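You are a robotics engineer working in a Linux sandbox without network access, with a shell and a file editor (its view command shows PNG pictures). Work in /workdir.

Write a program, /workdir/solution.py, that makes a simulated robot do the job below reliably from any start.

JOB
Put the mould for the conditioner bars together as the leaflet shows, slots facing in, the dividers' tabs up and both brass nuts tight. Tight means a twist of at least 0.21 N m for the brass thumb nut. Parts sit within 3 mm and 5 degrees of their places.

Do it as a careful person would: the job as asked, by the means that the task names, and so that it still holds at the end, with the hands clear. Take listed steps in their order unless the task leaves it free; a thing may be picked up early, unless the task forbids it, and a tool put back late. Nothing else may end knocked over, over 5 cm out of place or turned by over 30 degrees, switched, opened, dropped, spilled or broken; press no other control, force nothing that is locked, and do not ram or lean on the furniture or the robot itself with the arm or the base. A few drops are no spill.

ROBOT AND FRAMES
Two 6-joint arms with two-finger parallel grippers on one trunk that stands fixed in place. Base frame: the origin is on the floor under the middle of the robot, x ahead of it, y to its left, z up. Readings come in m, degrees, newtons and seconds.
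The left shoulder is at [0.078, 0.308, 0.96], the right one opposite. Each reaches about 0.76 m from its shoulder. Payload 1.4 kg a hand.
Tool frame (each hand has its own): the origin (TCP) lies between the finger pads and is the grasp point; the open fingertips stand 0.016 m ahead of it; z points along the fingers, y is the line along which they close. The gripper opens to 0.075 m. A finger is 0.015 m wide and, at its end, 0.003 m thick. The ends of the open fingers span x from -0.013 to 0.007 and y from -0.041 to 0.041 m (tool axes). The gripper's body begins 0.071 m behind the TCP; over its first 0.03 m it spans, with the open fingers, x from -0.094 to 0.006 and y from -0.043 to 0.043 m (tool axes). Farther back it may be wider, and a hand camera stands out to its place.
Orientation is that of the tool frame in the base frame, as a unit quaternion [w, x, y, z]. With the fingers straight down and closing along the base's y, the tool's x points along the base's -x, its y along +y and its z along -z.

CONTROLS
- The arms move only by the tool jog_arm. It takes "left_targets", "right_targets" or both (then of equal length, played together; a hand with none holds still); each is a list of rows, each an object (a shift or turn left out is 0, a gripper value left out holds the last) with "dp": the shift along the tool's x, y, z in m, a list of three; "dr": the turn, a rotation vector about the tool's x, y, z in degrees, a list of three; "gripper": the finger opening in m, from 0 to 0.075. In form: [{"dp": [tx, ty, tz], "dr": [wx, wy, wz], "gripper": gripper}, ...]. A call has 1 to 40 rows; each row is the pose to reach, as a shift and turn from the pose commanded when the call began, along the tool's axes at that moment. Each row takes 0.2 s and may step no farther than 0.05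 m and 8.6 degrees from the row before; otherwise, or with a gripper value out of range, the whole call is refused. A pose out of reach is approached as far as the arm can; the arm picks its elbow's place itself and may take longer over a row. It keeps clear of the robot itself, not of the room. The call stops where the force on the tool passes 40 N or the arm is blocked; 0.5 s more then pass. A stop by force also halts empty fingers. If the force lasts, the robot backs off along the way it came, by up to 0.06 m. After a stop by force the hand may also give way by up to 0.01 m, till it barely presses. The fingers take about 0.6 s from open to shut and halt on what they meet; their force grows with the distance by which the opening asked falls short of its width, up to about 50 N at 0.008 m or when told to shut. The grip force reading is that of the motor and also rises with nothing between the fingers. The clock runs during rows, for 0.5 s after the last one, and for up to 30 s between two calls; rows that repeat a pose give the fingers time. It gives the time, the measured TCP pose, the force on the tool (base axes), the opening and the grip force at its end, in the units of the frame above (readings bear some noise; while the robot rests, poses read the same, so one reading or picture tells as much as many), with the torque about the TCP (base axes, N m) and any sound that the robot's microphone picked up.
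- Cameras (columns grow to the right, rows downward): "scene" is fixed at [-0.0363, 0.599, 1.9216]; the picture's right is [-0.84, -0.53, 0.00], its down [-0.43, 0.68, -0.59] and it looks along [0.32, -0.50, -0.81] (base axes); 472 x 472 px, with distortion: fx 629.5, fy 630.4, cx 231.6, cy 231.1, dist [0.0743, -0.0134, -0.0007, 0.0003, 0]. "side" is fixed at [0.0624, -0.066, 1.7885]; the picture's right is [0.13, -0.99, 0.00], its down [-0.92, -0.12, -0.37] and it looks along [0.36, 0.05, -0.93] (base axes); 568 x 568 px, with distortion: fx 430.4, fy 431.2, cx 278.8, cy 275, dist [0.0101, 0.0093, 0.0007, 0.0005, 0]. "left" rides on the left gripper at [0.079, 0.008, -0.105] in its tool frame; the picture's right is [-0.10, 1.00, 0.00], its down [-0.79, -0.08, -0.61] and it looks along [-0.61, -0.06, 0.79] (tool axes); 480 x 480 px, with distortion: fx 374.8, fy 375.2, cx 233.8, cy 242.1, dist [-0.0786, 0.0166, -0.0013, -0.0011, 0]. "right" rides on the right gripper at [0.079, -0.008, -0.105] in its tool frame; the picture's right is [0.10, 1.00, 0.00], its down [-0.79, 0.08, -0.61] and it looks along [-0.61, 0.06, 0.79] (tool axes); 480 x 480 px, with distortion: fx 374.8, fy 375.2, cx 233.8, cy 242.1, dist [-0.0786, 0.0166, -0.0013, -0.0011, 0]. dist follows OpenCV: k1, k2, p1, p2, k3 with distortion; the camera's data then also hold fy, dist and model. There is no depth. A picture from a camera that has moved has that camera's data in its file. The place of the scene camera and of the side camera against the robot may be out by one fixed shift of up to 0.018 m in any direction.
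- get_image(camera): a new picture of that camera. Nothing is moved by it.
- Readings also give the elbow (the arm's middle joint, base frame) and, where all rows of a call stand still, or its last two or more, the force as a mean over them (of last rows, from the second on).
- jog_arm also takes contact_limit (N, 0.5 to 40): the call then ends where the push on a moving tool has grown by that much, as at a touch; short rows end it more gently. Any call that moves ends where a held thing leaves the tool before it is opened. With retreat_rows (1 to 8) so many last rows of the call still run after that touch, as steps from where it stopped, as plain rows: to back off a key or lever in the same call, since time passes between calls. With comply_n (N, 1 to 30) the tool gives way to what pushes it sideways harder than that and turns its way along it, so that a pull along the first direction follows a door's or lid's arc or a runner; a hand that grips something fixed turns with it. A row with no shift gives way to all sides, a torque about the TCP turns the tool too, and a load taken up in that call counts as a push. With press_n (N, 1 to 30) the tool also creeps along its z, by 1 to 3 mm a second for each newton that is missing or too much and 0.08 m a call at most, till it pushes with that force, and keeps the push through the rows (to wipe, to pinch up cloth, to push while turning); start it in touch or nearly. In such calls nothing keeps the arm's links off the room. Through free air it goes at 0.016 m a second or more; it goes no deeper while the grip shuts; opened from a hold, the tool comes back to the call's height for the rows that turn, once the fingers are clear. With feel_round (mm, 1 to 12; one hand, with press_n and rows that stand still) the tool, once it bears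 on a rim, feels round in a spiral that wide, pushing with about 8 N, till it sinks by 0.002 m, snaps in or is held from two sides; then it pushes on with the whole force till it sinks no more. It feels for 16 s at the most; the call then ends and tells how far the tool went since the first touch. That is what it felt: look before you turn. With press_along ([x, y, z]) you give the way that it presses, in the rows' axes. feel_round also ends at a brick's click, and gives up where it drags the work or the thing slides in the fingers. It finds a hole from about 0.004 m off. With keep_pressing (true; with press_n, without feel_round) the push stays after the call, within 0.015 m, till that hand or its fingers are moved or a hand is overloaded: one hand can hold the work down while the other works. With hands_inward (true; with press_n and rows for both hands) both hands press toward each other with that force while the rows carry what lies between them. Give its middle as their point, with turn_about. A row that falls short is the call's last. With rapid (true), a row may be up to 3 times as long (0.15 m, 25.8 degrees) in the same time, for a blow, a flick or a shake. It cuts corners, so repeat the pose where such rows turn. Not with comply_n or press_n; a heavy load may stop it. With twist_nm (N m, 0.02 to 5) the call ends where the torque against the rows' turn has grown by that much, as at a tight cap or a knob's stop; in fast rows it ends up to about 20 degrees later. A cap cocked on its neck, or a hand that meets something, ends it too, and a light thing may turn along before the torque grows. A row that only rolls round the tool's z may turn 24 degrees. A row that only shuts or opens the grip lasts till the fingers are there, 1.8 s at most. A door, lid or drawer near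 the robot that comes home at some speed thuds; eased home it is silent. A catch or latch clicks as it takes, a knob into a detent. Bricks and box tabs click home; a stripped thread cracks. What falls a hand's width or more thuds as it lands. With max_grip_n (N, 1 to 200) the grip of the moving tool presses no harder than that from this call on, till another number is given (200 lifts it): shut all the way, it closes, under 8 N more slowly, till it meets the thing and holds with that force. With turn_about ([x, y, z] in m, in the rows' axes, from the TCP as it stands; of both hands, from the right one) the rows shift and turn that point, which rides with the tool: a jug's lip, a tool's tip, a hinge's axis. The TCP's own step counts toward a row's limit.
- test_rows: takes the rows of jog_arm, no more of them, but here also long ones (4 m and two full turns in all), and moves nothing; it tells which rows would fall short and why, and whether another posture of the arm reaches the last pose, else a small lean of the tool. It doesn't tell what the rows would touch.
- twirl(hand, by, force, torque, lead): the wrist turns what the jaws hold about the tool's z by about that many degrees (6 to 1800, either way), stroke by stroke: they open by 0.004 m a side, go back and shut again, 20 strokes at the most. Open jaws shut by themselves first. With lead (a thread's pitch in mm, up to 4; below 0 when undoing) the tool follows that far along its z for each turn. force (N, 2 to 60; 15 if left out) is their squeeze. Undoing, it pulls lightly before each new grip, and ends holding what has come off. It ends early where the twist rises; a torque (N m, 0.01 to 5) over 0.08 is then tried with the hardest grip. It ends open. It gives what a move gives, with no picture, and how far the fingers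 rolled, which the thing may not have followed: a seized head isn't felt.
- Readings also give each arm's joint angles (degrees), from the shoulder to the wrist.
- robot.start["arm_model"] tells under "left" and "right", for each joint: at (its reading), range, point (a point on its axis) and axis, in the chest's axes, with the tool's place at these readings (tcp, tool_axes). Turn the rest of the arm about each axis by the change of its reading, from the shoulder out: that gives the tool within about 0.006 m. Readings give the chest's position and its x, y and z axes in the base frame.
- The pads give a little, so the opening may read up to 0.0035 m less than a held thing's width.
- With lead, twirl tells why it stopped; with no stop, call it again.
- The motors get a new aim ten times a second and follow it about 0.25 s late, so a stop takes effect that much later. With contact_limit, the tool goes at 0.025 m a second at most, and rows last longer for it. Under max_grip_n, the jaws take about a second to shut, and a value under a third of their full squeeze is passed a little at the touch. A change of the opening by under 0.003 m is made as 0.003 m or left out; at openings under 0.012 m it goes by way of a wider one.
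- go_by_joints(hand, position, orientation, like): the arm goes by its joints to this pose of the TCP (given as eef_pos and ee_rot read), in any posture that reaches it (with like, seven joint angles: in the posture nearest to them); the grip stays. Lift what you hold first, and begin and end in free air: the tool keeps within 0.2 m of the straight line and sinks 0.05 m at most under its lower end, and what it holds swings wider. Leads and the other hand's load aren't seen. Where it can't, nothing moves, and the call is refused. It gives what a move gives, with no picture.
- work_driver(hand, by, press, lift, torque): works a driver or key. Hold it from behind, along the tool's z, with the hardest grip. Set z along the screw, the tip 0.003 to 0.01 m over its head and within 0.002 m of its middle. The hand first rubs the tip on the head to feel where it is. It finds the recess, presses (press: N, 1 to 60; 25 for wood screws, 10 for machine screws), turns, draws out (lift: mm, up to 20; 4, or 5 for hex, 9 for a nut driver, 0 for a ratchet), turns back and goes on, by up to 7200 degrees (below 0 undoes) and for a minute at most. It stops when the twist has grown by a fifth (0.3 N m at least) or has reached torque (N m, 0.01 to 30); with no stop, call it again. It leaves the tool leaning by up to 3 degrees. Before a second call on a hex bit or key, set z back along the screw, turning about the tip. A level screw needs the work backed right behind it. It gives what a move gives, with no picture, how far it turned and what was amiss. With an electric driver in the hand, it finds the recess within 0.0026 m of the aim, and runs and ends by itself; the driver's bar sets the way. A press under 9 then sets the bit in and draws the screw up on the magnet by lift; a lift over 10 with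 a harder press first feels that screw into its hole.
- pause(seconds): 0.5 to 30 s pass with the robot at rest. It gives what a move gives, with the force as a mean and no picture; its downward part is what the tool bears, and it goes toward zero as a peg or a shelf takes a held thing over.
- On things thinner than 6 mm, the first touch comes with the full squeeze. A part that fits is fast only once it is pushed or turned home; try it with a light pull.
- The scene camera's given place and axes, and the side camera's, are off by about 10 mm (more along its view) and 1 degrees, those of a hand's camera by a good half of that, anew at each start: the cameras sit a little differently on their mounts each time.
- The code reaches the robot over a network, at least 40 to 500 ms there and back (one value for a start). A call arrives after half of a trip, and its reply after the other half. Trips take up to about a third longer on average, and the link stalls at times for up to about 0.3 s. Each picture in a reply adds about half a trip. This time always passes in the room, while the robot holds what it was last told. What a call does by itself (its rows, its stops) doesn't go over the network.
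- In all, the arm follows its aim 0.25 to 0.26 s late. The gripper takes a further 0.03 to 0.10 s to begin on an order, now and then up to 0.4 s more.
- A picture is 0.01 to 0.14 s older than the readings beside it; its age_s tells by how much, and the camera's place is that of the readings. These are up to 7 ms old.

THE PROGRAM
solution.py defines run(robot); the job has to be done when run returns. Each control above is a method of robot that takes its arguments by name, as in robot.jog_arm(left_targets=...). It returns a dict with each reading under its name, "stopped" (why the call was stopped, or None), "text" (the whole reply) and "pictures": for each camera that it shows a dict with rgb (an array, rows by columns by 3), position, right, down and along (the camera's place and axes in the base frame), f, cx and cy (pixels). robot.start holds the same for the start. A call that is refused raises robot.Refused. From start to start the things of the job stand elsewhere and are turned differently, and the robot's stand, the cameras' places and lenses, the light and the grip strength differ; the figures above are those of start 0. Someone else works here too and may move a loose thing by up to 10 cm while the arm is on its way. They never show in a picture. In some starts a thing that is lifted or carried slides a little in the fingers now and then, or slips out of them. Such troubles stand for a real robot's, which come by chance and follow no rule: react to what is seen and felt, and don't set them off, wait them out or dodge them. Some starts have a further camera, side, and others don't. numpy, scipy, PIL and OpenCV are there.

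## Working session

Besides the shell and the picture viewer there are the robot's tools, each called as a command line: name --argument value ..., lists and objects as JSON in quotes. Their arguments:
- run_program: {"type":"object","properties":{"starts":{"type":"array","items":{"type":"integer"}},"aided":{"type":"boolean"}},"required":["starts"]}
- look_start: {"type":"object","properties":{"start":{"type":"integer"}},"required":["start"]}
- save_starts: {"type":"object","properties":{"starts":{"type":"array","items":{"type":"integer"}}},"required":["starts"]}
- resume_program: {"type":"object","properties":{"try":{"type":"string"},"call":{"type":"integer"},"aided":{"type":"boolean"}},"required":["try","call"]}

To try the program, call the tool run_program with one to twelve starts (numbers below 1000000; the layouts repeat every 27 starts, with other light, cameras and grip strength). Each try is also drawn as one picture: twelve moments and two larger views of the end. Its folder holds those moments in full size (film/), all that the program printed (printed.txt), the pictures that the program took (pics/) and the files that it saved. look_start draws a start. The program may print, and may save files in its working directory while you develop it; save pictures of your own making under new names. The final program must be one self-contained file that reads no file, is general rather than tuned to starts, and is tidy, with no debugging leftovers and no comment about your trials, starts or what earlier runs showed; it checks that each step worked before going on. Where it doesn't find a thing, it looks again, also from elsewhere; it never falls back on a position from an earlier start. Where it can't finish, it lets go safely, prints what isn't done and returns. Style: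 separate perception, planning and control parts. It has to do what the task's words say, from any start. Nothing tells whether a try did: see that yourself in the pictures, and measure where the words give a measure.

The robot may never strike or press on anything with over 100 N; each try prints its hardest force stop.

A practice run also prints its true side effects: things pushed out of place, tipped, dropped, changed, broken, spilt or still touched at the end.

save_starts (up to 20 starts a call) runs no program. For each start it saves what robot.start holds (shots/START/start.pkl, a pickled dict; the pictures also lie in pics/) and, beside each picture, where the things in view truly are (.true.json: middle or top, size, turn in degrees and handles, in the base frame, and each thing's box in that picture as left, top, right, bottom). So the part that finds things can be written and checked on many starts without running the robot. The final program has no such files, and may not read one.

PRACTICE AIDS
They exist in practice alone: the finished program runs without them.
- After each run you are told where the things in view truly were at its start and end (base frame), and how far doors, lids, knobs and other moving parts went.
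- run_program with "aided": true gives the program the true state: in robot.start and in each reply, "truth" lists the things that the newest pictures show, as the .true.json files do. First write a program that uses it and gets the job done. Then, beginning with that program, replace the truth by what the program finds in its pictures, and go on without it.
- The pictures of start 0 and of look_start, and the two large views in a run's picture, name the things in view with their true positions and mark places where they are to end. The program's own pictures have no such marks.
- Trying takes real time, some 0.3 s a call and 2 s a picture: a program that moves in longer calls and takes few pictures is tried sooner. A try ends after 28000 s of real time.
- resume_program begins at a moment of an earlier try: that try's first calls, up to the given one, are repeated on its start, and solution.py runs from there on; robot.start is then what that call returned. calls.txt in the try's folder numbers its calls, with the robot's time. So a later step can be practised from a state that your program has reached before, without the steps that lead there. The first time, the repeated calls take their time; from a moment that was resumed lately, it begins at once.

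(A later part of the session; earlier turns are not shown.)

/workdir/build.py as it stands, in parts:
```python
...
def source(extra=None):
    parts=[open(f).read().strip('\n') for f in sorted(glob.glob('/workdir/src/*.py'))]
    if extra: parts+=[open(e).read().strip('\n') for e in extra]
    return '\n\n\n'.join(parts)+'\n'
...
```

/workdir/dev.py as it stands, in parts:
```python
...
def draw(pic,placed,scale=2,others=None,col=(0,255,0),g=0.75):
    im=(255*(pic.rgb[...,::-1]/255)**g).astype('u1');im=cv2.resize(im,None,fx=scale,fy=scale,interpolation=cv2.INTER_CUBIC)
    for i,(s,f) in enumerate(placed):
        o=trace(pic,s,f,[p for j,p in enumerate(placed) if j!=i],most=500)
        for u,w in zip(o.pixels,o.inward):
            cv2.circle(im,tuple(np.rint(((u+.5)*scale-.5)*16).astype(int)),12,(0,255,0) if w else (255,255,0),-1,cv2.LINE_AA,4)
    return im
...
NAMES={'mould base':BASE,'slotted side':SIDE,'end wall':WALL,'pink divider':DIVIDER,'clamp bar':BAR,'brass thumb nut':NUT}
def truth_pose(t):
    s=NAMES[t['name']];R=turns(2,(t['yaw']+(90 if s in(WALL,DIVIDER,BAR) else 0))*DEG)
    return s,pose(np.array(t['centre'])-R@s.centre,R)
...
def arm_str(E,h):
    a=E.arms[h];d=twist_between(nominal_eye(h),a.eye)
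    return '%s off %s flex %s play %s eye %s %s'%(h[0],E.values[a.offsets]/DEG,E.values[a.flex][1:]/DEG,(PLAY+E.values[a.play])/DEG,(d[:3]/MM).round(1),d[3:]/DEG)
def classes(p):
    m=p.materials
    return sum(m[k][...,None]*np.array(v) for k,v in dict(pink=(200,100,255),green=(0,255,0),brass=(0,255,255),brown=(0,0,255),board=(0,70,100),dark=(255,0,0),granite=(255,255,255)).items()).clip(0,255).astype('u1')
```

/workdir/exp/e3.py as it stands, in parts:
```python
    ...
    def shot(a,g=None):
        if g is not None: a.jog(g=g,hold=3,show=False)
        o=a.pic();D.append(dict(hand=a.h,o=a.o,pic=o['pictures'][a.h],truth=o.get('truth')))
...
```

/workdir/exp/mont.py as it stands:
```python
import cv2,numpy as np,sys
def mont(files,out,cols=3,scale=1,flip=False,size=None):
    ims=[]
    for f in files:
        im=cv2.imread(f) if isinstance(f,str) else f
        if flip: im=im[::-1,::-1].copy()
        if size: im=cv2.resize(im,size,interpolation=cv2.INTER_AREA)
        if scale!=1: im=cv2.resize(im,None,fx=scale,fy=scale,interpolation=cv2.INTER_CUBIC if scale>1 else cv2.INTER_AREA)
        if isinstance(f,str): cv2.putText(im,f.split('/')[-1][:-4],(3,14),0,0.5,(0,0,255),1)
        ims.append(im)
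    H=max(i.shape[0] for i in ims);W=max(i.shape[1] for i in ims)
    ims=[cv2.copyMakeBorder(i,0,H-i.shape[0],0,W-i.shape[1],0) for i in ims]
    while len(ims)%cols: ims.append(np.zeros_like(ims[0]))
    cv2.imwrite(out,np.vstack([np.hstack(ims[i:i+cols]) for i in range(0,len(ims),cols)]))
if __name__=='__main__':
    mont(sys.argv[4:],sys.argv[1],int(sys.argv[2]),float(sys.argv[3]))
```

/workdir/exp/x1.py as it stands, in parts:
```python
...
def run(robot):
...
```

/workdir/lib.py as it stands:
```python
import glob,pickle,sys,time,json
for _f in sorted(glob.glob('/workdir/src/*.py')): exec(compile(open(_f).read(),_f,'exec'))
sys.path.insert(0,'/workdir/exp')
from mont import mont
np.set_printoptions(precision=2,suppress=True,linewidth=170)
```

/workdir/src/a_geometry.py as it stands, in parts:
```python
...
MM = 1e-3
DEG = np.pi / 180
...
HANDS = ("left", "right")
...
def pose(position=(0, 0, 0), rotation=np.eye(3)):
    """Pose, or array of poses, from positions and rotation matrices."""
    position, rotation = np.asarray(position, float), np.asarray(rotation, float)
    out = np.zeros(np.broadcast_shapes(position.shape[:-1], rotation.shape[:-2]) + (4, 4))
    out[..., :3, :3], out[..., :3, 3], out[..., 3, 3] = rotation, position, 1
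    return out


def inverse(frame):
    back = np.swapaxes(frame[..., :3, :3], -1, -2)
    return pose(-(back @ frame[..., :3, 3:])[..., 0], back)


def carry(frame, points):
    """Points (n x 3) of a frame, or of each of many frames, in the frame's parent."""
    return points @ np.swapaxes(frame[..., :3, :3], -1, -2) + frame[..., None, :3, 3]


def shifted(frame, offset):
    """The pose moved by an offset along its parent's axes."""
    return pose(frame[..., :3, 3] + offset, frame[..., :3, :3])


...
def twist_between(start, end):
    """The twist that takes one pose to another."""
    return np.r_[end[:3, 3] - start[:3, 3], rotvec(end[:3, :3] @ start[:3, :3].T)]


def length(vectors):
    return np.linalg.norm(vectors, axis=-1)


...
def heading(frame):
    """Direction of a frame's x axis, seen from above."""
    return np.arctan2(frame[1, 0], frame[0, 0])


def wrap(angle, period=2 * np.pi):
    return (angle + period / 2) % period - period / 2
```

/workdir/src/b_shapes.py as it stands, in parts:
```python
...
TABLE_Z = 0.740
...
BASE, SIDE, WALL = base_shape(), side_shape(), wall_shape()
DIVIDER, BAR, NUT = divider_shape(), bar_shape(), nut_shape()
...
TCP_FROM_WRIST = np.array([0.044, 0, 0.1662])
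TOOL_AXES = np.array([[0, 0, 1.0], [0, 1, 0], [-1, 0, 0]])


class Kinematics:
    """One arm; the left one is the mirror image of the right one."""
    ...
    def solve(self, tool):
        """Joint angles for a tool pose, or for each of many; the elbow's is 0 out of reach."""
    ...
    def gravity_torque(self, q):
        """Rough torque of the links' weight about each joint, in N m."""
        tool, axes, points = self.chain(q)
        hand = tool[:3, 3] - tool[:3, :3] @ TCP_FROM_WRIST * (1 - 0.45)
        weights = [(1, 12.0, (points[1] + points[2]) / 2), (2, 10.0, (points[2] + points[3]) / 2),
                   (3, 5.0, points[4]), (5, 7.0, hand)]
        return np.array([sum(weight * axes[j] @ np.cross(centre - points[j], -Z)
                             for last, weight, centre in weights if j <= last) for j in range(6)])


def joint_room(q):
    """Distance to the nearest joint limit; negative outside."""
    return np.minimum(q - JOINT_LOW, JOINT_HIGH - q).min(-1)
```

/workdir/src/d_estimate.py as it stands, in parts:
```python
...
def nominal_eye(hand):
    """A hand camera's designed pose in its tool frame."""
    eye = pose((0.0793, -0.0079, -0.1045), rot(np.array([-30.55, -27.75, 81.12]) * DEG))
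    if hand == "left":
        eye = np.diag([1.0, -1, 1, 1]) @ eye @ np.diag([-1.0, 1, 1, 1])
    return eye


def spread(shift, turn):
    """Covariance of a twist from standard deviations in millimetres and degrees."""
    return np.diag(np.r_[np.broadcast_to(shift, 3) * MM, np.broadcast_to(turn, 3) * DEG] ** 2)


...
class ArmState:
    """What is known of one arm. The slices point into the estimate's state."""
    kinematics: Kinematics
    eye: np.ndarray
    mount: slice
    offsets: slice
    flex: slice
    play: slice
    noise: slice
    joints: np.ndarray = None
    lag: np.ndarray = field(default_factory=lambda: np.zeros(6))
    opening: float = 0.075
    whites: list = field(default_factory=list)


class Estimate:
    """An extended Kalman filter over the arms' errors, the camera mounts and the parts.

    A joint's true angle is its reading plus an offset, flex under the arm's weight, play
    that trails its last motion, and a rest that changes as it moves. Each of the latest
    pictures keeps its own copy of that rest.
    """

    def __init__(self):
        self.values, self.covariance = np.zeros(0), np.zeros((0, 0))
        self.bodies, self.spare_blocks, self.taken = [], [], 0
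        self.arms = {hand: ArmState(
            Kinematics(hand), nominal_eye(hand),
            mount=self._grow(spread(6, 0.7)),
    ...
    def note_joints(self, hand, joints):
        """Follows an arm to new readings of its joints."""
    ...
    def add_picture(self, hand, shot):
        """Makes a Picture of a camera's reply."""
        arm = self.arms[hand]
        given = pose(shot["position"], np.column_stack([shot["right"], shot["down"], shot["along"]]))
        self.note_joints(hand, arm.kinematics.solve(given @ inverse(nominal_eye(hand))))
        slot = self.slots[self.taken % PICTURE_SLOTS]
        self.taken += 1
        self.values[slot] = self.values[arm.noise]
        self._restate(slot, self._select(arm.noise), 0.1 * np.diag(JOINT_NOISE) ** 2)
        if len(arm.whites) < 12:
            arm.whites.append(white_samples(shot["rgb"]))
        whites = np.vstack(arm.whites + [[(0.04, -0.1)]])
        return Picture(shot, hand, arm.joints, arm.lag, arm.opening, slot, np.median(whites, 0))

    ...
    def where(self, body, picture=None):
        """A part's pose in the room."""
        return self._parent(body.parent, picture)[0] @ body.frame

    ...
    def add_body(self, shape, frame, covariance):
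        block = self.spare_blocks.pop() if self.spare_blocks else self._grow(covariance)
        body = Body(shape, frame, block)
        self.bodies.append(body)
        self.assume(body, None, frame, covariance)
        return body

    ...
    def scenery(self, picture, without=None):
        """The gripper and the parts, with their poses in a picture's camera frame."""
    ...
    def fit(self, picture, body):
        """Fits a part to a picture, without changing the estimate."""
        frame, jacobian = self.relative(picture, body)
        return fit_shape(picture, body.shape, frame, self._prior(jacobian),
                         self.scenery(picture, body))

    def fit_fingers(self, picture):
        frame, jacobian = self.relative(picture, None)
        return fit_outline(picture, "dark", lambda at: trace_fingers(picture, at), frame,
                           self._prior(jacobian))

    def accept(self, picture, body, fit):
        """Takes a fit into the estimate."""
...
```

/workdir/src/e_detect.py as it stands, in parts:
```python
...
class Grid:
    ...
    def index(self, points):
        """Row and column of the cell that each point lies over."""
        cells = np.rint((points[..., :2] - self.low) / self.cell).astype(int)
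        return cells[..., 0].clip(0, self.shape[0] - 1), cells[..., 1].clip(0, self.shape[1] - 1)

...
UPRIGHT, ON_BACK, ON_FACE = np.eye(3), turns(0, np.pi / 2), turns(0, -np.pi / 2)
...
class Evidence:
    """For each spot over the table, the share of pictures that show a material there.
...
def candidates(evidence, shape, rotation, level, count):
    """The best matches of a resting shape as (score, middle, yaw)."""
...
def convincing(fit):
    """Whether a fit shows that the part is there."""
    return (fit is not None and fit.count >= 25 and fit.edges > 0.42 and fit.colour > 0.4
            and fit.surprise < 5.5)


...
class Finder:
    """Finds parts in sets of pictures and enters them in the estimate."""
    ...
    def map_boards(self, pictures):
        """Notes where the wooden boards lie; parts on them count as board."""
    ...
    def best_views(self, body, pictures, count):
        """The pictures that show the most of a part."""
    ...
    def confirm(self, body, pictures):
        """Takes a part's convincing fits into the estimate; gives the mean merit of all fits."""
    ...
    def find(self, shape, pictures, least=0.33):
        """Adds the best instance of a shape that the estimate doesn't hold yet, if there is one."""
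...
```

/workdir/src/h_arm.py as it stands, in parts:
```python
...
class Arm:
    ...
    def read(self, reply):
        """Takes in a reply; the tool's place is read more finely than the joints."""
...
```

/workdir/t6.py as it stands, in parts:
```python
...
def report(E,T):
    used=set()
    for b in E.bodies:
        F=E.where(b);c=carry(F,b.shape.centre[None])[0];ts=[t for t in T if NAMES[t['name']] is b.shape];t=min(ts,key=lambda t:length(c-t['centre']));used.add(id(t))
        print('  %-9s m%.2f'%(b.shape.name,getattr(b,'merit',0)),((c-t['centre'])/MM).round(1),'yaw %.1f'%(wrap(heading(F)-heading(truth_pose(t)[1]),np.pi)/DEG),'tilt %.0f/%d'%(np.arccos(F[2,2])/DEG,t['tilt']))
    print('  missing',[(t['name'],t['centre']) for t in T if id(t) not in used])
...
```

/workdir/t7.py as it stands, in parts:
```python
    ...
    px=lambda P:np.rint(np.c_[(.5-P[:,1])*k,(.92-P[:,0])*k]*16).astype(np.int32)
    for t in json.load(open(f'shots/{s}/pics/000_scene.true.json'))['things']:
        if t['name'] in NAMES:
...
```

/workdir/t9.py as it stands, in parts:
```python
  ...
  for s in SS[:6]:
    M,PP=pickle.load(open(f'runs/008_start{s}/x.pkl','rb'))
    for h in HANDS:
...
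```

```bash
cd /workdir && python3 - <<'E'
import re
s=open('src/d_estimate.py').read()
s=s.replace("""    whites: list = field(default_factory=list)
""","""    whites: list = field(default_factory=list)
    shifts: list = field(default_factory=list)
""")
s=s.replace("""        \"\"\"Makes a Picture of a camera's reply.\"\"\"
        arm = self.arms[hand]
        given = pose(shot["position"], np.column_stack([shot["right"], shot["down"], shot["along"]]))
        self.note_joints(hand, arm.kinematics.solve(given @ inverse(nominal_eye(hand))))
""","""        \"\"\"Makes a Picture of a camera's reply.

        Its place gives the joints afresh, but for a fixed shift against the arm's readings.
        \"\"\"
        arm = self.arms[hand]
        given = pose(shot["position"], np.column_stack([shot["right"], shot["down"], shot["along"]]))
        tool = given @ inverse(nominal_eye(hand))
        arm.shifts.append(arm.kinematics.tool(arm.joints)[:3, 3] - tool[:3, 3])
        joints = arm.kinematics.solve(shifted(tool, np.median(arm.shifts, 0)))
        if abs(joints - arm.joints).max() < 3 * DEG:
            self.note_joints(hand, joints)
""")
open('src/d_estimate.py','w').write(s)
E
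cat > sv.py <<'E'
from dev import *
SS=[3,5,8,10,12,13,14,17,18,20,25,26]
def truths(s):
    return [t for t in json.load(open(f'shots/{s}/pics/000_scene.true.json'))['things'] if t['name'] in NAMES]
def load(s,E=None,fingers=True):
    M,PP=pickle.load(open(f'runs/008_start{s}/x.pkl','rb'));E=E or Estimate();P=[]
    for p in PP:
        h=p[0];E.note_joints(h,p[5]);E.arms[h].lag=p[3];E.arms[h].opening=p[1];P.append(E.add_picture(h,p[4]['pictures'][h]))
        if fingers and sum(q.hand==h for q in P) in(1,2,5,9):
            f=E.fit_fingers(P[-1])
            if f.edges>.7:E.accept(P[-1],None,f)
    return E,P
def report(E,T,full=False):
    used=set();bad=0;out=[]
    for b in E.bodies:
        F=E.where(b);c=carry(F,b.shape.centre[None])[0];ts=[t for t in T if NAMES[t['name']] is b.shape]
        if not ts: continue
        t=min(ts,key=lambda t:length(c-t['centre']));used.add(id(t));d=(c-t['centre'])/MM;tilt=np.arccos(F[2,2])/DEG
        dy=wrap(heading(F)-heading(truth_pose(t)[1]),np.pi)/DEG*(b.shape is not NUT);out.append(d)
        if full or b.shape is BASE or length(d-out[0])>7 or abs(tilt-t['tilt'])>8 or abs(dy)>4 or getattr(b,'merit',1)<.45: print('  %-9s m%.2f'%(b.shape.name,getattr(b,'merit',0)),d.round(1),'yaw %.1f'%dy,'tilt %.0f/%d'%(tilt,t['tilt']))
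    m=[(t['name'],t['centre'],t['tilt']) for t in T if id(t) not in used]
    if m:print('  missing',m)
    return np.array(out)
E
cat > t11.py <<'E'
from sv import *
for fingers in (False,True):
  R=[];Sd=[];ER=[];O=[];FL=[];SU=[]
  for s in SS:
    E,P=load(s,fingers=fingers);T=truths(s);F=Finder(E)
    for t in T:
        sh,fr=truth_pose(t)
        if t['tilt']<2 and sh in(BASE,WALL,DIVIDER): E.add_body(sh,fr,spread((.4,.4,.3),(.1,.1,.4))).in_holder=sh is DIVIDER
    for b in E.bodies:
        for p in F.best_views(b,P,14 if b.shape is BASE else 3):
            f=E.fit(p,b)
            if convincing(f) and f.edges>.55:E.accept(p,b,f);SU.append(f.surprise**2)
    for h in HANDS:
        a=E.arms[h];R.append(twist_between(nominal_eye(h),a.eye)/np.r_[[MM]*3,[DEG]*3]);Sd.append(np.sqrt(np.diag(E.covariance)[a.mount])/np.r_[[MM]*3,[DEG]*3]);O.append(E.values[a.offsets]/DEG);FL.append(np.r_[E.values[a.flex]/DEG,E.values[a.play]/DEG])
  R=np.array(R);print('fingers',fingers,'mean',R.mean(0),'sd',R.std(0),'post sd',np.mean(Sd,0),'surprise2',np.mean(SU),np.median(SU),len(SU))
  print(' offsets',np.mean(O,0),np.std(O,0),'\n flex/play',np.mean(FL,0),np.std(FL,0))
  if fingers: print('diff',(R-R0).mean(0),(R-R0).std(0),'\n L',(R-R0)[::2].mean(0),'R',(R-R0)[1::2].mean(0))
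  R0=R
E
time python3 t11.py
```

```text
fingers False mean [ 1.85  1.22  0.36  0.04 -0.27 -0.02] sd [5.12 3.76 5.53 0.44 0.45 0.18] post sd [0.87 1.66 2.61 0.18 0.17 0.66] surprise2 5.303063404668955 3.6756267227608004 307
 offsets [ 0.   -0.17  0.06  0.23  0.6  -0.03] [0.71 1.2  1.21 2.45 1.23 2.45] 
 flex/play [ 0.    0.03 -0.01  0.09  0.02  0.01 -0.09 -0.02 -0.01 -0.01 -0.05 -0.02] [0.   0.04 0.02 0.26 0.08 0.05 0.05 0.03 0.03 0.03 0.07 0.02]
fingers True mean [ 0.13  0.45  2.92 -0.01  0.09 -0.11] sd [4.87 3.76 5.01 0.46 0.29 0.41] post sd [0.15 0.3  0.16 0.08 0.08 0.11] surprise2 5.6679552369328565 4.019065075755526 306
 offsets [ 0.02 -1.24  0.46  0.27  0.73 -0.35] [0.67 1.66 1.1  1.76 1.31 2.68] 
 flex/play [ 0.    0.07  0.01  0.27  0.1  -0.03 -0.09 -0.02 -0.01 -0.01 -0.06 -0.02] [0.   0.05 0.02 0.29 0.22 0.1  0.05 0.03 0.02 0.02 0.07 0.02]
diff [-1.72 -0.77  2.56 -0.05  0.36 -0.09] [4.3  2.75 4.14 0.29 0.39 0.42] 
 L [-1.39 -2.68  0.82 -0.16  0.37 -0.39] R [-2.04  1.15  4.3   0.05  0.35  0.22]
real	0m49.505s
user	1m20.626s
sys	0m0.583s
```

```bash
cd /workdir && cat > t11.py <<'E'
from sv import *
import os
def one(s):
  out=[]
  for fingers in (False,True):
    E,P=load(s,fingers=fingers);T=truths(s);F=Finder(E);SU=[];fz=[twist_between(nominal_eye(h),E.arms[h].eye)/U for h in HANDS]
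    for t in T:
        sh,fr=truth_pose(t)
        if t['tilt']<2 and sh in(BASE,WALL,DIVIDER): E.add_body(sh,fr,spread((.4,.4,.3),(.1,.1,.4))).in_holder=sh is DIVIDER
    for b in E.bodies:
        for p in F.best_views(b,P,14 if b.shape is BASE else 3):
            f=E.fit(p,b)
            if convincing(f) and f.edges>.55:E.accept(p,b,f);SU.append((p.hand,f.surprise**2))
    out.append([(twist_between(nominal_eye(h),E.arms[h].eye)/U,np.sqrt(np.diag(E.covariance)[E.arms[h].mount])/U,sum(x[0]==h for x in SU),sum(x[1] for x in SU if x[0]==h)) for h in HANDS])
  return '\n'.join('%d %s base %s sd %s n%d/%d s%.0f/%.0f fing %s'%(s,HANDS[i][0],out[0][i][0].round(1),out[0][i][1][:3].round(1),out[0][i][2],out[1][i][2],out[0][i][3],out[1][i][3],fz[i].round(1)) for i in(0,1))
U=np.r_[[MM]*3,[DEG]*3]
if __name__=='__main__':
  from multiprocessing import Pool
  for o in Pool(2).map(one,SS):print(o)
E
export OMP_NUM_THREADS=1 OPENBLAS_NUM_THREADS=1; time python3 t11.py
```

```text
3 l base [ 6.5  3.8  5.6 -0.3 -0.2 -0.5] sd [0.9 1.7 2.5] n6/6 s19/25 fing [ 4.4  0.3  3.9 -0.4  0.3 -0.8]
3 r base [ 7.2 -1.9 -5.6 -0.4 -0.8 -0.2] sd [0.6 1.6 2.3] n27/26 s164/148 fing [ 3.7  1.9  2.  -0.  -0.2  0.2]
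5 l base [ 9.8  5.  -2.3 -0.4 -0.6  0. ] sd [1.  1.7 2.9] n7/7 s33/36 fing [10.   2.7 -5.7 -0.6 -0.4 -0.4]
5 r base [-5.9 -3.5  1.3  0.5 -0.2  0.2] sd [1.6 1.8 2.6] n5/2 s46/13 fing [1.6 0.8 1.7 0.4 0.2 0.3]
8 l base [-7.3 -3.8  9.9 -0.2  0.1  0.3] sd [0.8 1.6 2.5] n6/6 s37/37 fing [-4.5 -5.3  6.2  0.1  0.5 -0. ]
8 r base [ 0.1 -5.9  3.1  0.9 -0.3  0.1] sd [0.5 1.5 1.9] n28/28 s154/187 fing [-3.6 -4.3  9.5  1.4  0.3  0.7]
10 l base [ 3.9 -2.3  7.8 -0.  -1.   0.2] sd [0.7 1.6 2.4] n6/6 s19/23 fing [ 0.4 -3.5  8.7 -0.2 -0.3 -0.2]
10 r base [-2.   8.2 -0.5 -0.2 -0.2 -0.1] sd [0.9 1.6 2.9] n8/7 s67/84 fing [-8.8  8.2  5.4 -0.1  0.3  0.1]
12 l base [ 1.4 -1.9  3.6 -0.7  0.1  0. ] sd [1.2 1.8 2.7] n6/5 s16/9 fing [ 0.  -2.1  5.8 -0.6  0.3 -0.4]
12 r base [ 2.1  2.1 -4.3  0.1 -0.4  0. ] sd [1.  1.6 2. ] n22/22 s87/129 fing [-4.9  4.  -3.2  0.   0.4  0.5]
13 l base [ 9.8 -0.3 -3.6 -0.1 -0.7  0.3] sd [0.8 1.7 2.6] n6/6 s18/17 fing [ 7.2 -2.5 -5.7 -0.1 -0.2 -0.3]
13 r base [ 3.5  4.7 -1.8 -0.  -0.5  0.1] sd [0.6 1.5 1.9] n22/22 s99/110 fing [ 1.4  4.9  0.6  0.1 -0.1 -0.1]
14 l base [-8.2  4.5  0.7 -0.5 -0.6 -0.1] sd [1.4 2.1 4.2] n3/3 s8/12 fing [-12.8   1.3   6.2  -0.9   0.2  -0.9]
14 r base [ 1.   1.1 -1.7 -0.3 -0.4  0.1] sd [1.  1.7 2.8] n20/20 s111/128 fing [-0.8  3.6 -0.1  0.2  0.2  0.3]
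17 l base [-0.8 -1.3  5.1  0.1 -0.4  0. ] sd [1.  1.7 2.9] n6/6 s23/37 fing [-2.  -5.6  6.8  0.   0.4 -0.2]
17 r base [ 1.1  6.6 -2.5  0.  -0.2 -0. ] sd [0.8 1.5 2.2] n22/22 s113/127 fing [ 1.2  5.6  6.8 -0.2 -0.   0.1]
18 l base [ 6.2 -1.  -2.4 -0.  -0.7  0. ] sd [0.7 1.7 2.7] n6/7 s33/76 fing [-0.1 -2.3  1.8 -0.2  0.2 -0.3]
18 r base [ 8.   1.3 -7.7 -0.   0.   0. ] sd [0.7 1.6 2.1] n27/28 s69/77 fing [  6.5   1.7 -10.2   0.1   0.4  -0.2]
20 l base [ 4.2 -3.1  7.4  0.4 -0.4 -0.3] sd [0.8 1.6 2.7] n8/8 s47/39 fing [ 2.4 -5.3  6.7  0.4  0.2 -0.3]
20 r base [ 4.1  2.2  4.4  0.7 -0.1 -0.4] sd [0.8 1.5 1.9] n26/12 s242/108 fing [2.6 2.5 5.  0.4 0.4 0.5]
25 l base [ 2.1  2.4  8.4 -0.2  0.   0.1] sd [0.7 1.6 2.2] n7/7 s27/45 fing [-1.9  0.9  9.9 -0.3  0.9 -0.6]
25 r base [ 2.2  3.7 -1.2  0.9 -0.6  0. ] sd [0.5 1.5 1.9] n25/25 s149/166 fing [ 1.7  3.7 -0.7  0.8 -0.2  0.3]
26 l base [-6.5  6.4  8.4  0.7  0.1 -0. ] sd [1.4 2.  3.5] n4/5 s22/27 fing [-1.2 -3.4  3.6 -0.   0.3 -0.1]
26 r base [-3.   2.7 -6.4 -0.5  0.4 -0.1] sd [1.2 1.6 2.7] n16/18 s74/94 fing [-2.6  3.4  2.  -0.3  0.2 -0.5]
real	0m25.328s
user	0m47.402s
sys	0m1.404s
```

```bash
cd /workdir && cat >> src/e_detect.py <<'E'

    def find_base(self, pictures):
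        """Finds the base in its clearest picture; the other pictures then set both arms right."""
        scores = [max([0] + [match[0] for match in candidates(
            Evidence(self.estimate, [picture], BASE.material), BASE, UPRIGHT, TABLE_Z, 1)])
            for picture in pictures]
        for k in np.argsort(scores)[::-1][:4]:
            base = self.find(BASE, [pictures[k]])
            if base:
                others = [picture for picture in pictures if picture is not pictures[k]]
                self.confirm(base, self.best_views(base, others, 16))
                return base
        return None
E
cat > t6.py <<'E'
from sv import *
import io,contextlib
def one(s):
  o=io.StringIO()
  with contextlib.redirect_stdout(o):
    E,P=load(s);t0=time.time();F=Finder(E);F.find_base(P);F.map_boards(P);print('start',s,'base %.1f'%(time.time()-t0),end=' ')
    for sh,n in((SIDE,2),(WALL,2),(DIVIDER,5),(BAR,2),(NUT,2)):
        t0=time.time()
        for i in range(n):F.find(sh,P)
        print(sh.name,'%.1f'%(time.time()-t0),end=' ')
    print();report(E,truths(s))
    cv2.imwrite(f'v/boards{s}.png',F.boards.astype('u1')*255)
  return o.getvalue()
if __name__=='__main__':
  from multiprocessing import Pool
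  for o in Pool(2).map(one,list(map(int,sys.argv[1:])) or SS):print(o,end='')
E
export OMP_NUM_THREADS=1 OPENBLAS_NUM_THREADS=1; sed -i '1a import os;os.environ["OMP_NUM_THREADS"]=os.environ["OPENBLAS_NUM_THREADS"]="1"' lib.py; time python3 t6.py
```

```text
start 3 base 8.1 side 11.3 end wall 1.8 divider 7.0 clamp bar 3.0 nut 8.3 
  base      m0.61 [ 4.4  7.9 -1. ] yaw 1.5 tilt 0/0
  side      m0.43 [-2.9 11.4  0.7] yaw 1.4 tilt 1/0
  side      m0.60 [-3.  10.3  1.2] yaw 1.5 tilt 1/0
  divider   m0.73 [9.  3.6 2.4] yaw 0.8 tilt 1/0
  clamp bar m0.78 [-3.7  7.   1.6] yaw 0.9 tilt 1/0
  nut       m0.64 [-4.6  9.4 -0.8] yaw -0.0 tilt 0/0
  nut       m0.40 [-1.1 13.2 -3.3] yaw -0.0 tilt 179/180
start 5 base 8.4 side 10.6 end wall 2.2 divider 10.9 clamp bar 2.8 nut 13.8 
  base      m0.51 [-12.7  -6.8   0.9] yaw -0.3 tilt 0/0
  end wall  m0.66 [-11.9 -23.    1.8] yaw -1.8 tilt 4/0
  end wall  m0.65 [-24.9 -35.8  -2. ] yaw -1.6 tilt 3/0
  divider   m0.63 [-28.5 -31.2  -0.2] yaw -1.7 tilt 3/0
  nut       m0.40 [-9.5 -5.4 -0.4] yaw 0.0 tilt 1/0
  missing [('slotted side', [0.651, 0.083, 0.774], 3), ('pink divider', [0.416, -0.25, 0.783], 0), ('pink divider', [0.424, -0.299, 0.783], 0), ('pink divider', [0.432, -0.349, 0.783], 0), ('pink divider', [0.44, -0.398, 0.783], 0)]
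start 8 base 7.9 side 11.3 end wall 1.8 divider 8.1 clamp bar 2.4 nut 4.0 
  base      m0.53 [-1.7 17.4 -0.4] yaw 2.6 tilt 0/0
  side      m0.51 [-13.1  22.    0.6] yaw 2.5 tilt 1/0
  side      m0.44 [-16.4  24.2  -0.3] yaw 2.0 tilt 0/0
  end wall  m0.75 [11.7 18.7  0.4] yaw 2.6 tilt 1/0
  end wall  m0.77 [ 9.1 18.9 -0.4] yaw 2.7 tilt 1/0
  divider   m0.68 [13.7 12.4  1.3] yaw 2.7 tilt 1/0
  divider   m0.77 [ 9.7 13.7  1.3] yaw 2.7 tilt 1/0
  divider   m0.73 [11.7 12.5  1.7] yaw 2.6 tilt 1/0
  divider   m0.73 [ 5.5 14.1  0.8] yaw 2.8 tilt 0/0
  divider   m0.81 [ 7.6 13.8  0.8] yaw 2.7 tilt 0/0
  clamp bar m0.69 [-13.9  18.5  -0.4] yaw 1.8 tilt 0/0
  clamp bar m0.64 [-18.9  15.9   0.6] yaw 2.1 tilt 4/5
  nut       m0.65 [-13.8  16.8  -0. ] yaw 0.0 tilt 0/0
  nut       m0.58 [-10.2  13.9  -1.1] yaw 0.0 tilt 71/70
start 10 base 8.4 side 12.1 end wall 1.8 divider 7.1 clamp bar 3.4 nut 10.2 
  base      m0.54 [13.2 15.9 -0.8] yaw 1.7 tilt 0/0
  side      m0.49 [ 2.8 20.8  0.9] yaw 2.5 tilt 0/0
  side      m0.68 [ 1.9 17.8  1.4] yaw 1.7 tilt 0/0
  divider   m0.72 [22.  13.   1.5] yaw 1.5 tilt 0/0
  divider   m0.68 [20.6 13.   1. ] yaw 1.6 tilt 0/0
  clamp bar m0.71 [-2.9 14.8  1.2] yaw 2.3 tilt 15/15
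  clamp bar m0.64 [ 0.9 14.   1.7] yaw 1.6 tilt 1/0
  nut       m0.50 [ 3.1 11.9  0.8] yaw -0.0 tilt 91/90
start 12 base 7.8 side 10.7 end wall 2.0 divider 9.0 clamp bar 2.5 nut 4.7 
  base      m0.60 [ 3.7  4.8 -0.6] yaw 1.3 tilt 0/0
  side      m0.46 [20.9  7.5  1.7] yaw 0.5 tilt 1/0
  side      m0.54 [-2.2  9.4  1. ] yaw 1.0 tilt 0/0
  clamp bar m0.70 [-4.3  7.2  0.6] yaw 1.2 tilt 6/5
  nut       m0.64 [-1.7 10.7 -1.4] yaw 0.0 tilt 1/0
  missing [('pink divider', [0.377, -0.417, 0.783], 0)]
start 13 base 9.2 side 9.9 end wall 2.1 divider 11.2 clamp bar 3.3 nut 5.6 
  base      m0.58 [-1.2  4.2 -0.3] yaw 0.2 tilt 0/0
  side      m0.40 [-1.1  7.   0.6] yaw 0.2 tilt 95/95
  missing [('pink divider', [0.399, -0.455, 0.783], 0), ('pink divider', [0.41, -0.504, 0.783], 0)]
start 14 base 7.8 side 11.8 end wall 2.0 divider 8.9 clamp bar 3.4 nut 4.6 
  base      m0.57 [ 9.4  8.7 -0.7] yaw 0.5 tilt 0/0
  side      m0.61 [ 4.1 13.7  0.1] yaw 0.9 tilt 1/0
  side      m0.36 [0.6 8.5 2.9] yaw 0.7 tilt 90/90
  clamp bar m0.73 [-0.4 10.   2.1] yaw 1.6 tilt 4/5
  missing [('pink divider', [0.479, -0.62, 0.783], 0)]
start 17 base 9.1 side 11.6 end wall 2.4 divider 10.3 clamp bar 3.6 nut 15.6 
  base      m0.56 [ 5.2  7.6 -0.2] yaw 1.3 tilt 0/0
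  side      m0.54 [-1.4 10.8  2.2] yaw 0.8 tilt 0/0
  side      m0.53 [ 0.  11.9  1.9] yaw 1.2 tilt 0/0
  nut       m0.41 [ 1.9 12.8  0.9] yaw -0.0 tilt 53/53
  nut       m0.45 [ 0.2 13.4 -6.6] yaw 0.0 tilt 5/180
  missing [('pink divider', [0.425, -0.543, 0.783], 0)]
start 18 base 10.7 side 14.9 end wall 2.5 divider 9.3 clamp bar 6.5 nut 12.3 
  base      m0.48 [ 6.9 -4.2 -0.2] yaw -0.6 tilt 0/0
  divider   m0.69 [-0.9 -4.8  0.7] yaw -0.5 tilt 0/0
  clamp bar m0.59 [14.3 -0.5 -1.5] yaw 0.6 tilt 4/15
  missing [('brass thumb nut', [0.437, 0.123, 0.754], 90)]
start 20 base 11.3 side 14.9 end wall 2.4 divider 9.5 clamp bar 3.0 nut 5.6 
  base      m0.53 [-6.4 -4.  -0.2] yaw -0.3 tilt 0/0
start 25 base 10.4 side 17.0 end wall 2.4 divider 7.9 clamp bar 4.3 nut 9.5 
  base      m0.56 [-1.6 -3.7 -0.7] yaw -0.7 tilt 0/0
  nut       m0.36 [2.4 0.  1.7] yaw -0.0 tilt 89/90
start 26 base 9.4 side 13.5 end wall 2.0 divider 11.7 clamp bar 2.9 nut 4.8 
  base      m0.55 [-4.8  7.4 -0.7] yaw 1.0 tilt 0/0
  side      m0.70 [-12.3  11.3   1.7] yaw 1.1 tilt 1/0
  side      m0.41 [-11.7  12.5   1.4] yaw 1.3 tilt 1/0
  clamp bar m0.76 [-11.4   9.8   1.1] yaw 1.3 tilt 0/0
  clamp bar m0.62 [-14.3  10.3   4.5] yaw 2.7 tilt 2/5
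  missing [('pink divider', [0.373, -0.487, 0.783], 0), ('pink divider', [0.376, -0.537, 0.783], 0)]
real	4m39.773s
user	8m56.727s
sys	0m1.858s
```

```bash
cd /workdir && cat > t12.py <<'E'
from sv import *
s=int(sys.argv[1]);E,P=load(s);F=Finder(E)
oa=E.accept
def acc(p,b,f): print('  acc',P.index(p),b.shape.name,fs(f));oa(p,b,f)
b=F.find_base(P)
for h in HANDS:print(arm_str(E,h))
for i,p in enumerate(P):
    f=E.fit(p,b)
    if f:print(i,fs(f))
for t in truths(s):
    sh,fr=truth_pose(t)
    if sh is not BASE:E.add_body(sh,fr,spread(1,1))
mont([draw(p,E.scenery(p)[3:],1) for p in P[12:]],'v/a.png',4)
E
python3 t12.py 5
```

```text
l off [ 0.75 -1.15  0.59  1.52  0.49 -3.06] flex [ 0.05  0.02  0.27  0.08 -0.08] play [0.05 0.09 0.1  0.08 0.07 0.09] eye [10.2  2.8 -5.6] [-0.58 -0.49 -0.41]
r off [-1.33 -0.1   1.31  5.4   0.67 -1.93] flex [ 0.11  0.05  0.14 -0.06  0.07] play [0.16 0.1  0.1  0.02 0.07 0.12] eye [1.6 1.  1.7] [0.52 0.2  0.4 ]
3 n244 e0.81 col0.98 con0.28 s0.7
6 n258 e0.81 col0.75 con0.63 s0.4
7 n259 e0.83 col0.77 con0.49 s3.7
8 n260 e0.86 col0.85 con0.40 s0.8
9 n251 e0.87 col0.82 con0.38 s0.5
10 n257 e0.73 col0.87 con0.29 s0.5
11 n223 e0.68 col0.96 con0.04 s1.7
15 n258 e0.40 col0.87 con0.32 s2.8
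18 n258 e0.50 col0.90 con0.37 s1.3
19 n260 e0.47 col0.84 con0.40 s1.4
20 n259 e0.58 col0.73 con0.57 s1.1
21 n254 e0.66 col0.86 con0.61 s0.6
22 n258 e0.54 col0.83 con0.38 s1.0
23 n255 e0.38 col0.33 con-0.04 s3.0
```

View /workdir/v/a.png

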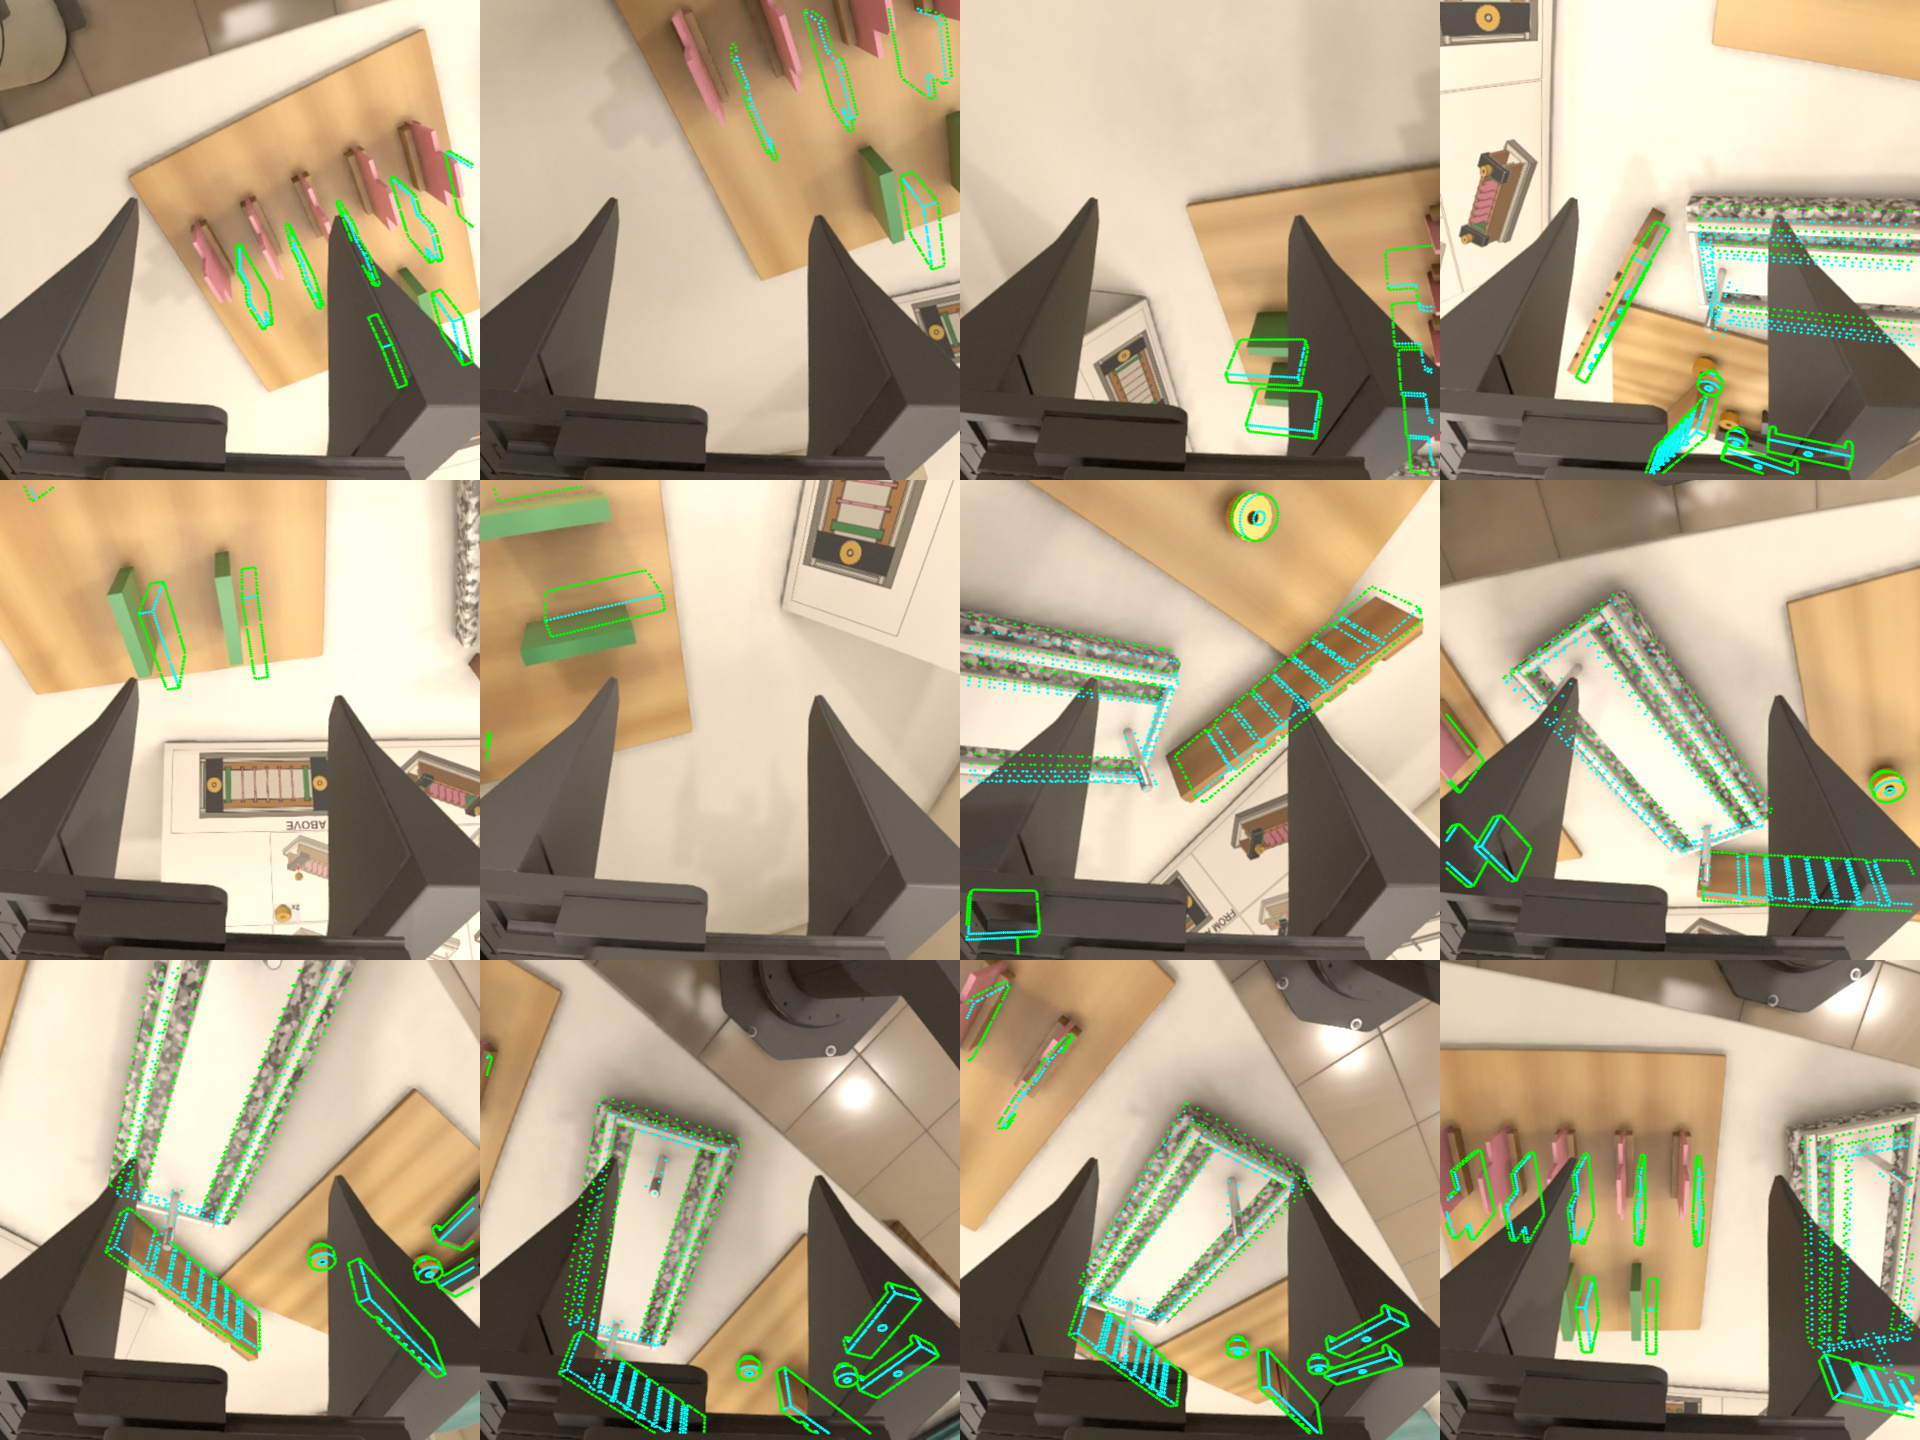

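```bash
cd /workdir && cat > t13.py <<'E'
from t6 import *
import cProfile,pstats
cv2.setNumThreads(1)
cProfile.run('print(one(12))','v/prof')
pstats.Stats('v/prof').sort_stats('cumtime').print_stats(32)
E
python3 t13.py | cut -c1-150 | sed 's#/workdir/src/##; s#/usr/[^ ]*packages/##' | grep -v '^$' | tail -38
```

```text
  missing [('pink divider', [0.377, -0.417, 0.783], 0)]
Wed Dec 30 18:40:07 2026    v/prof
         18735602 function calls (18605063 primitive calls) in 50.538 seconds
   Ordered by: cumulative time
   List reduced from 433 to 32 due to restriction <32>
   ncalls  tottime  percall  cumtime  percall filename:lineno(function)
        1    0.000    0.000   50.540   50.540 {built-in method builtins.exec}
        1    0.001    0.001   50.539   50.539 <string>:1(<module>)
        1    0.004    0.004   50.539   50.539 /workdir/t6.py:3(one)
       14    0.002    0.000   41.797    2.985 e_detect.py:223(find)
       31    0.002    0.000   24.207    0.781 e_detect.py:191(best_pose)
      133    0.007    0.000   23.026    0.173 e_detect.py:179(confirm)
      349    0.004    0.000   21.355    0.061 d_estimate.py:260(fit)
      349    0.005    0.000   19.699    0.056 c_picture.py:334(fit_shape)
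      357    0.151    0.000   19.338    0.054 c_picture.py:294(fit_outline)
       52    0.056    0.001   18.822    0.362 e_detect.py:100(candidates)
     2972   11.185    0.004   11.185    0.004 {filter2D}
    45690    0.160    0.000   10.626    0.000 {built-in method builtins.sum}
        1    0.001    0.001    8.109    8.109 e_detect.py:247(find_base)
      646    0.642    0.001    7.643    0.012 c_picture.py:199(search)
     5792    0.059    0.000    7.387    0.001 d_estimate.py:118(_tool)
      289    0.021    0.000    6.819    0.024 c_picture.py:216(align_by_colour)
     7600    0.120    0.000    6.632    0.001 b_shapes.py:252(gravity_torque)
     1332    0.010    0.000    6.332    0.005 c_picture.py:335(<lambda>)
     1332    0.381    0.000    6.322    0.005 c_picture.py:168(trace)
     1832    0.051    0.000    6.079    0.003 d_estimate.py:241(relative)
       47    0.003    0.000    5.768    0.123 e_detect.py:167(best_views)
     1081    0.028    0.000    5.764    0.005 e_detect.py:169(size)
   159600    0.545    0.000    5.716    0.000 b_shapes.py:258(<genexpr>)
     5426    2.512    0.000    5.519    0.001 c_picture.py:120(cast)
     5792    0.043    0.000    5.138    0.001 d_estimate.py:113(joint_errors)
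     9416    4.866    0.001    4.866    0.001 {remap}
       66    0.000    0.000    4.853    0.074 e_detect.py:73(sums)
       70    0.014    0.000    4.765    0.068 e_detect.py:76(at)
     1075    0.006    0.000    4.750    0.004 e_detect.py:74(<genexpr>)
     1009    0.025    0.000    4.744    0.005 e_detect.py:46(plan_view)
     2601    0.596    0.000    4.455    0.002 c_picture.py:225(score)
```

```bash
cd /workdir && python3 - <<'E'
s=open('src/b_shapes.py').read()
a=s.index("        hand = tool[:3, 3] - tool[:3, :3] @ TCP_FROM_WRIST * (1 - 0.45)");b=s.index("def joint_room")
s=s[:a]+'''        centres = np.array([(points[1] + points[2]) / 2, (points[2] + points[3]) / 2, points[4],
                            0.55 * points[4] + 0.45 * tool[:3, 3]])
        levers = LINK_WEIGHTS @ centres - LINK_WEIGHTS.sum(1, keepdims=True) * points
        return axes[:, 1] * levers[:, 0] - axes[:, 0] * levers[:, 1]


'''+s[b:]
s=s.replace('''TOOL_AXES = np.array([[0, 0, 1.0], [0, 1, 0], [-1, 0, 0]])
''','''TOOL_AXES = np.array([[0, 0, 1.0], [0, 1, 0], [-1, 0, 0]])
# The weights, in N, of upper arm, forearm, wrist and hand that each joint bears.
LINK_WEIGHTS = np.array([12.0, 10, 5, 7]) * (np.arange(6)[:, None] <= (1, 2, 3, 5))
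''')
open('src/b_shapes.py','w').write(s)
E
cat > t14.py <<'E'
from sv import *
ims=[]
for s in SS:
    E,P=load(s,fingers=False)
    for k in (4,):
        p=P[k];ims+=[cv2.resize(p.rgb[...,::-1].astype('u1'),(300,300),interpolation=cv2.INTER_AREA),cv2.resize(classes(p),(300,300),interpolation=cv2.INTER_AREA)]
mont(ims,'v/a.png',6)
print(Kinematics('right').gravity_torque(np.array([0,45,60,70,80,10])*DEG))
E
python3 t14.py
```

```text
[ 0.    9.5   4.27 -0.01  0.11 -0.03]
```

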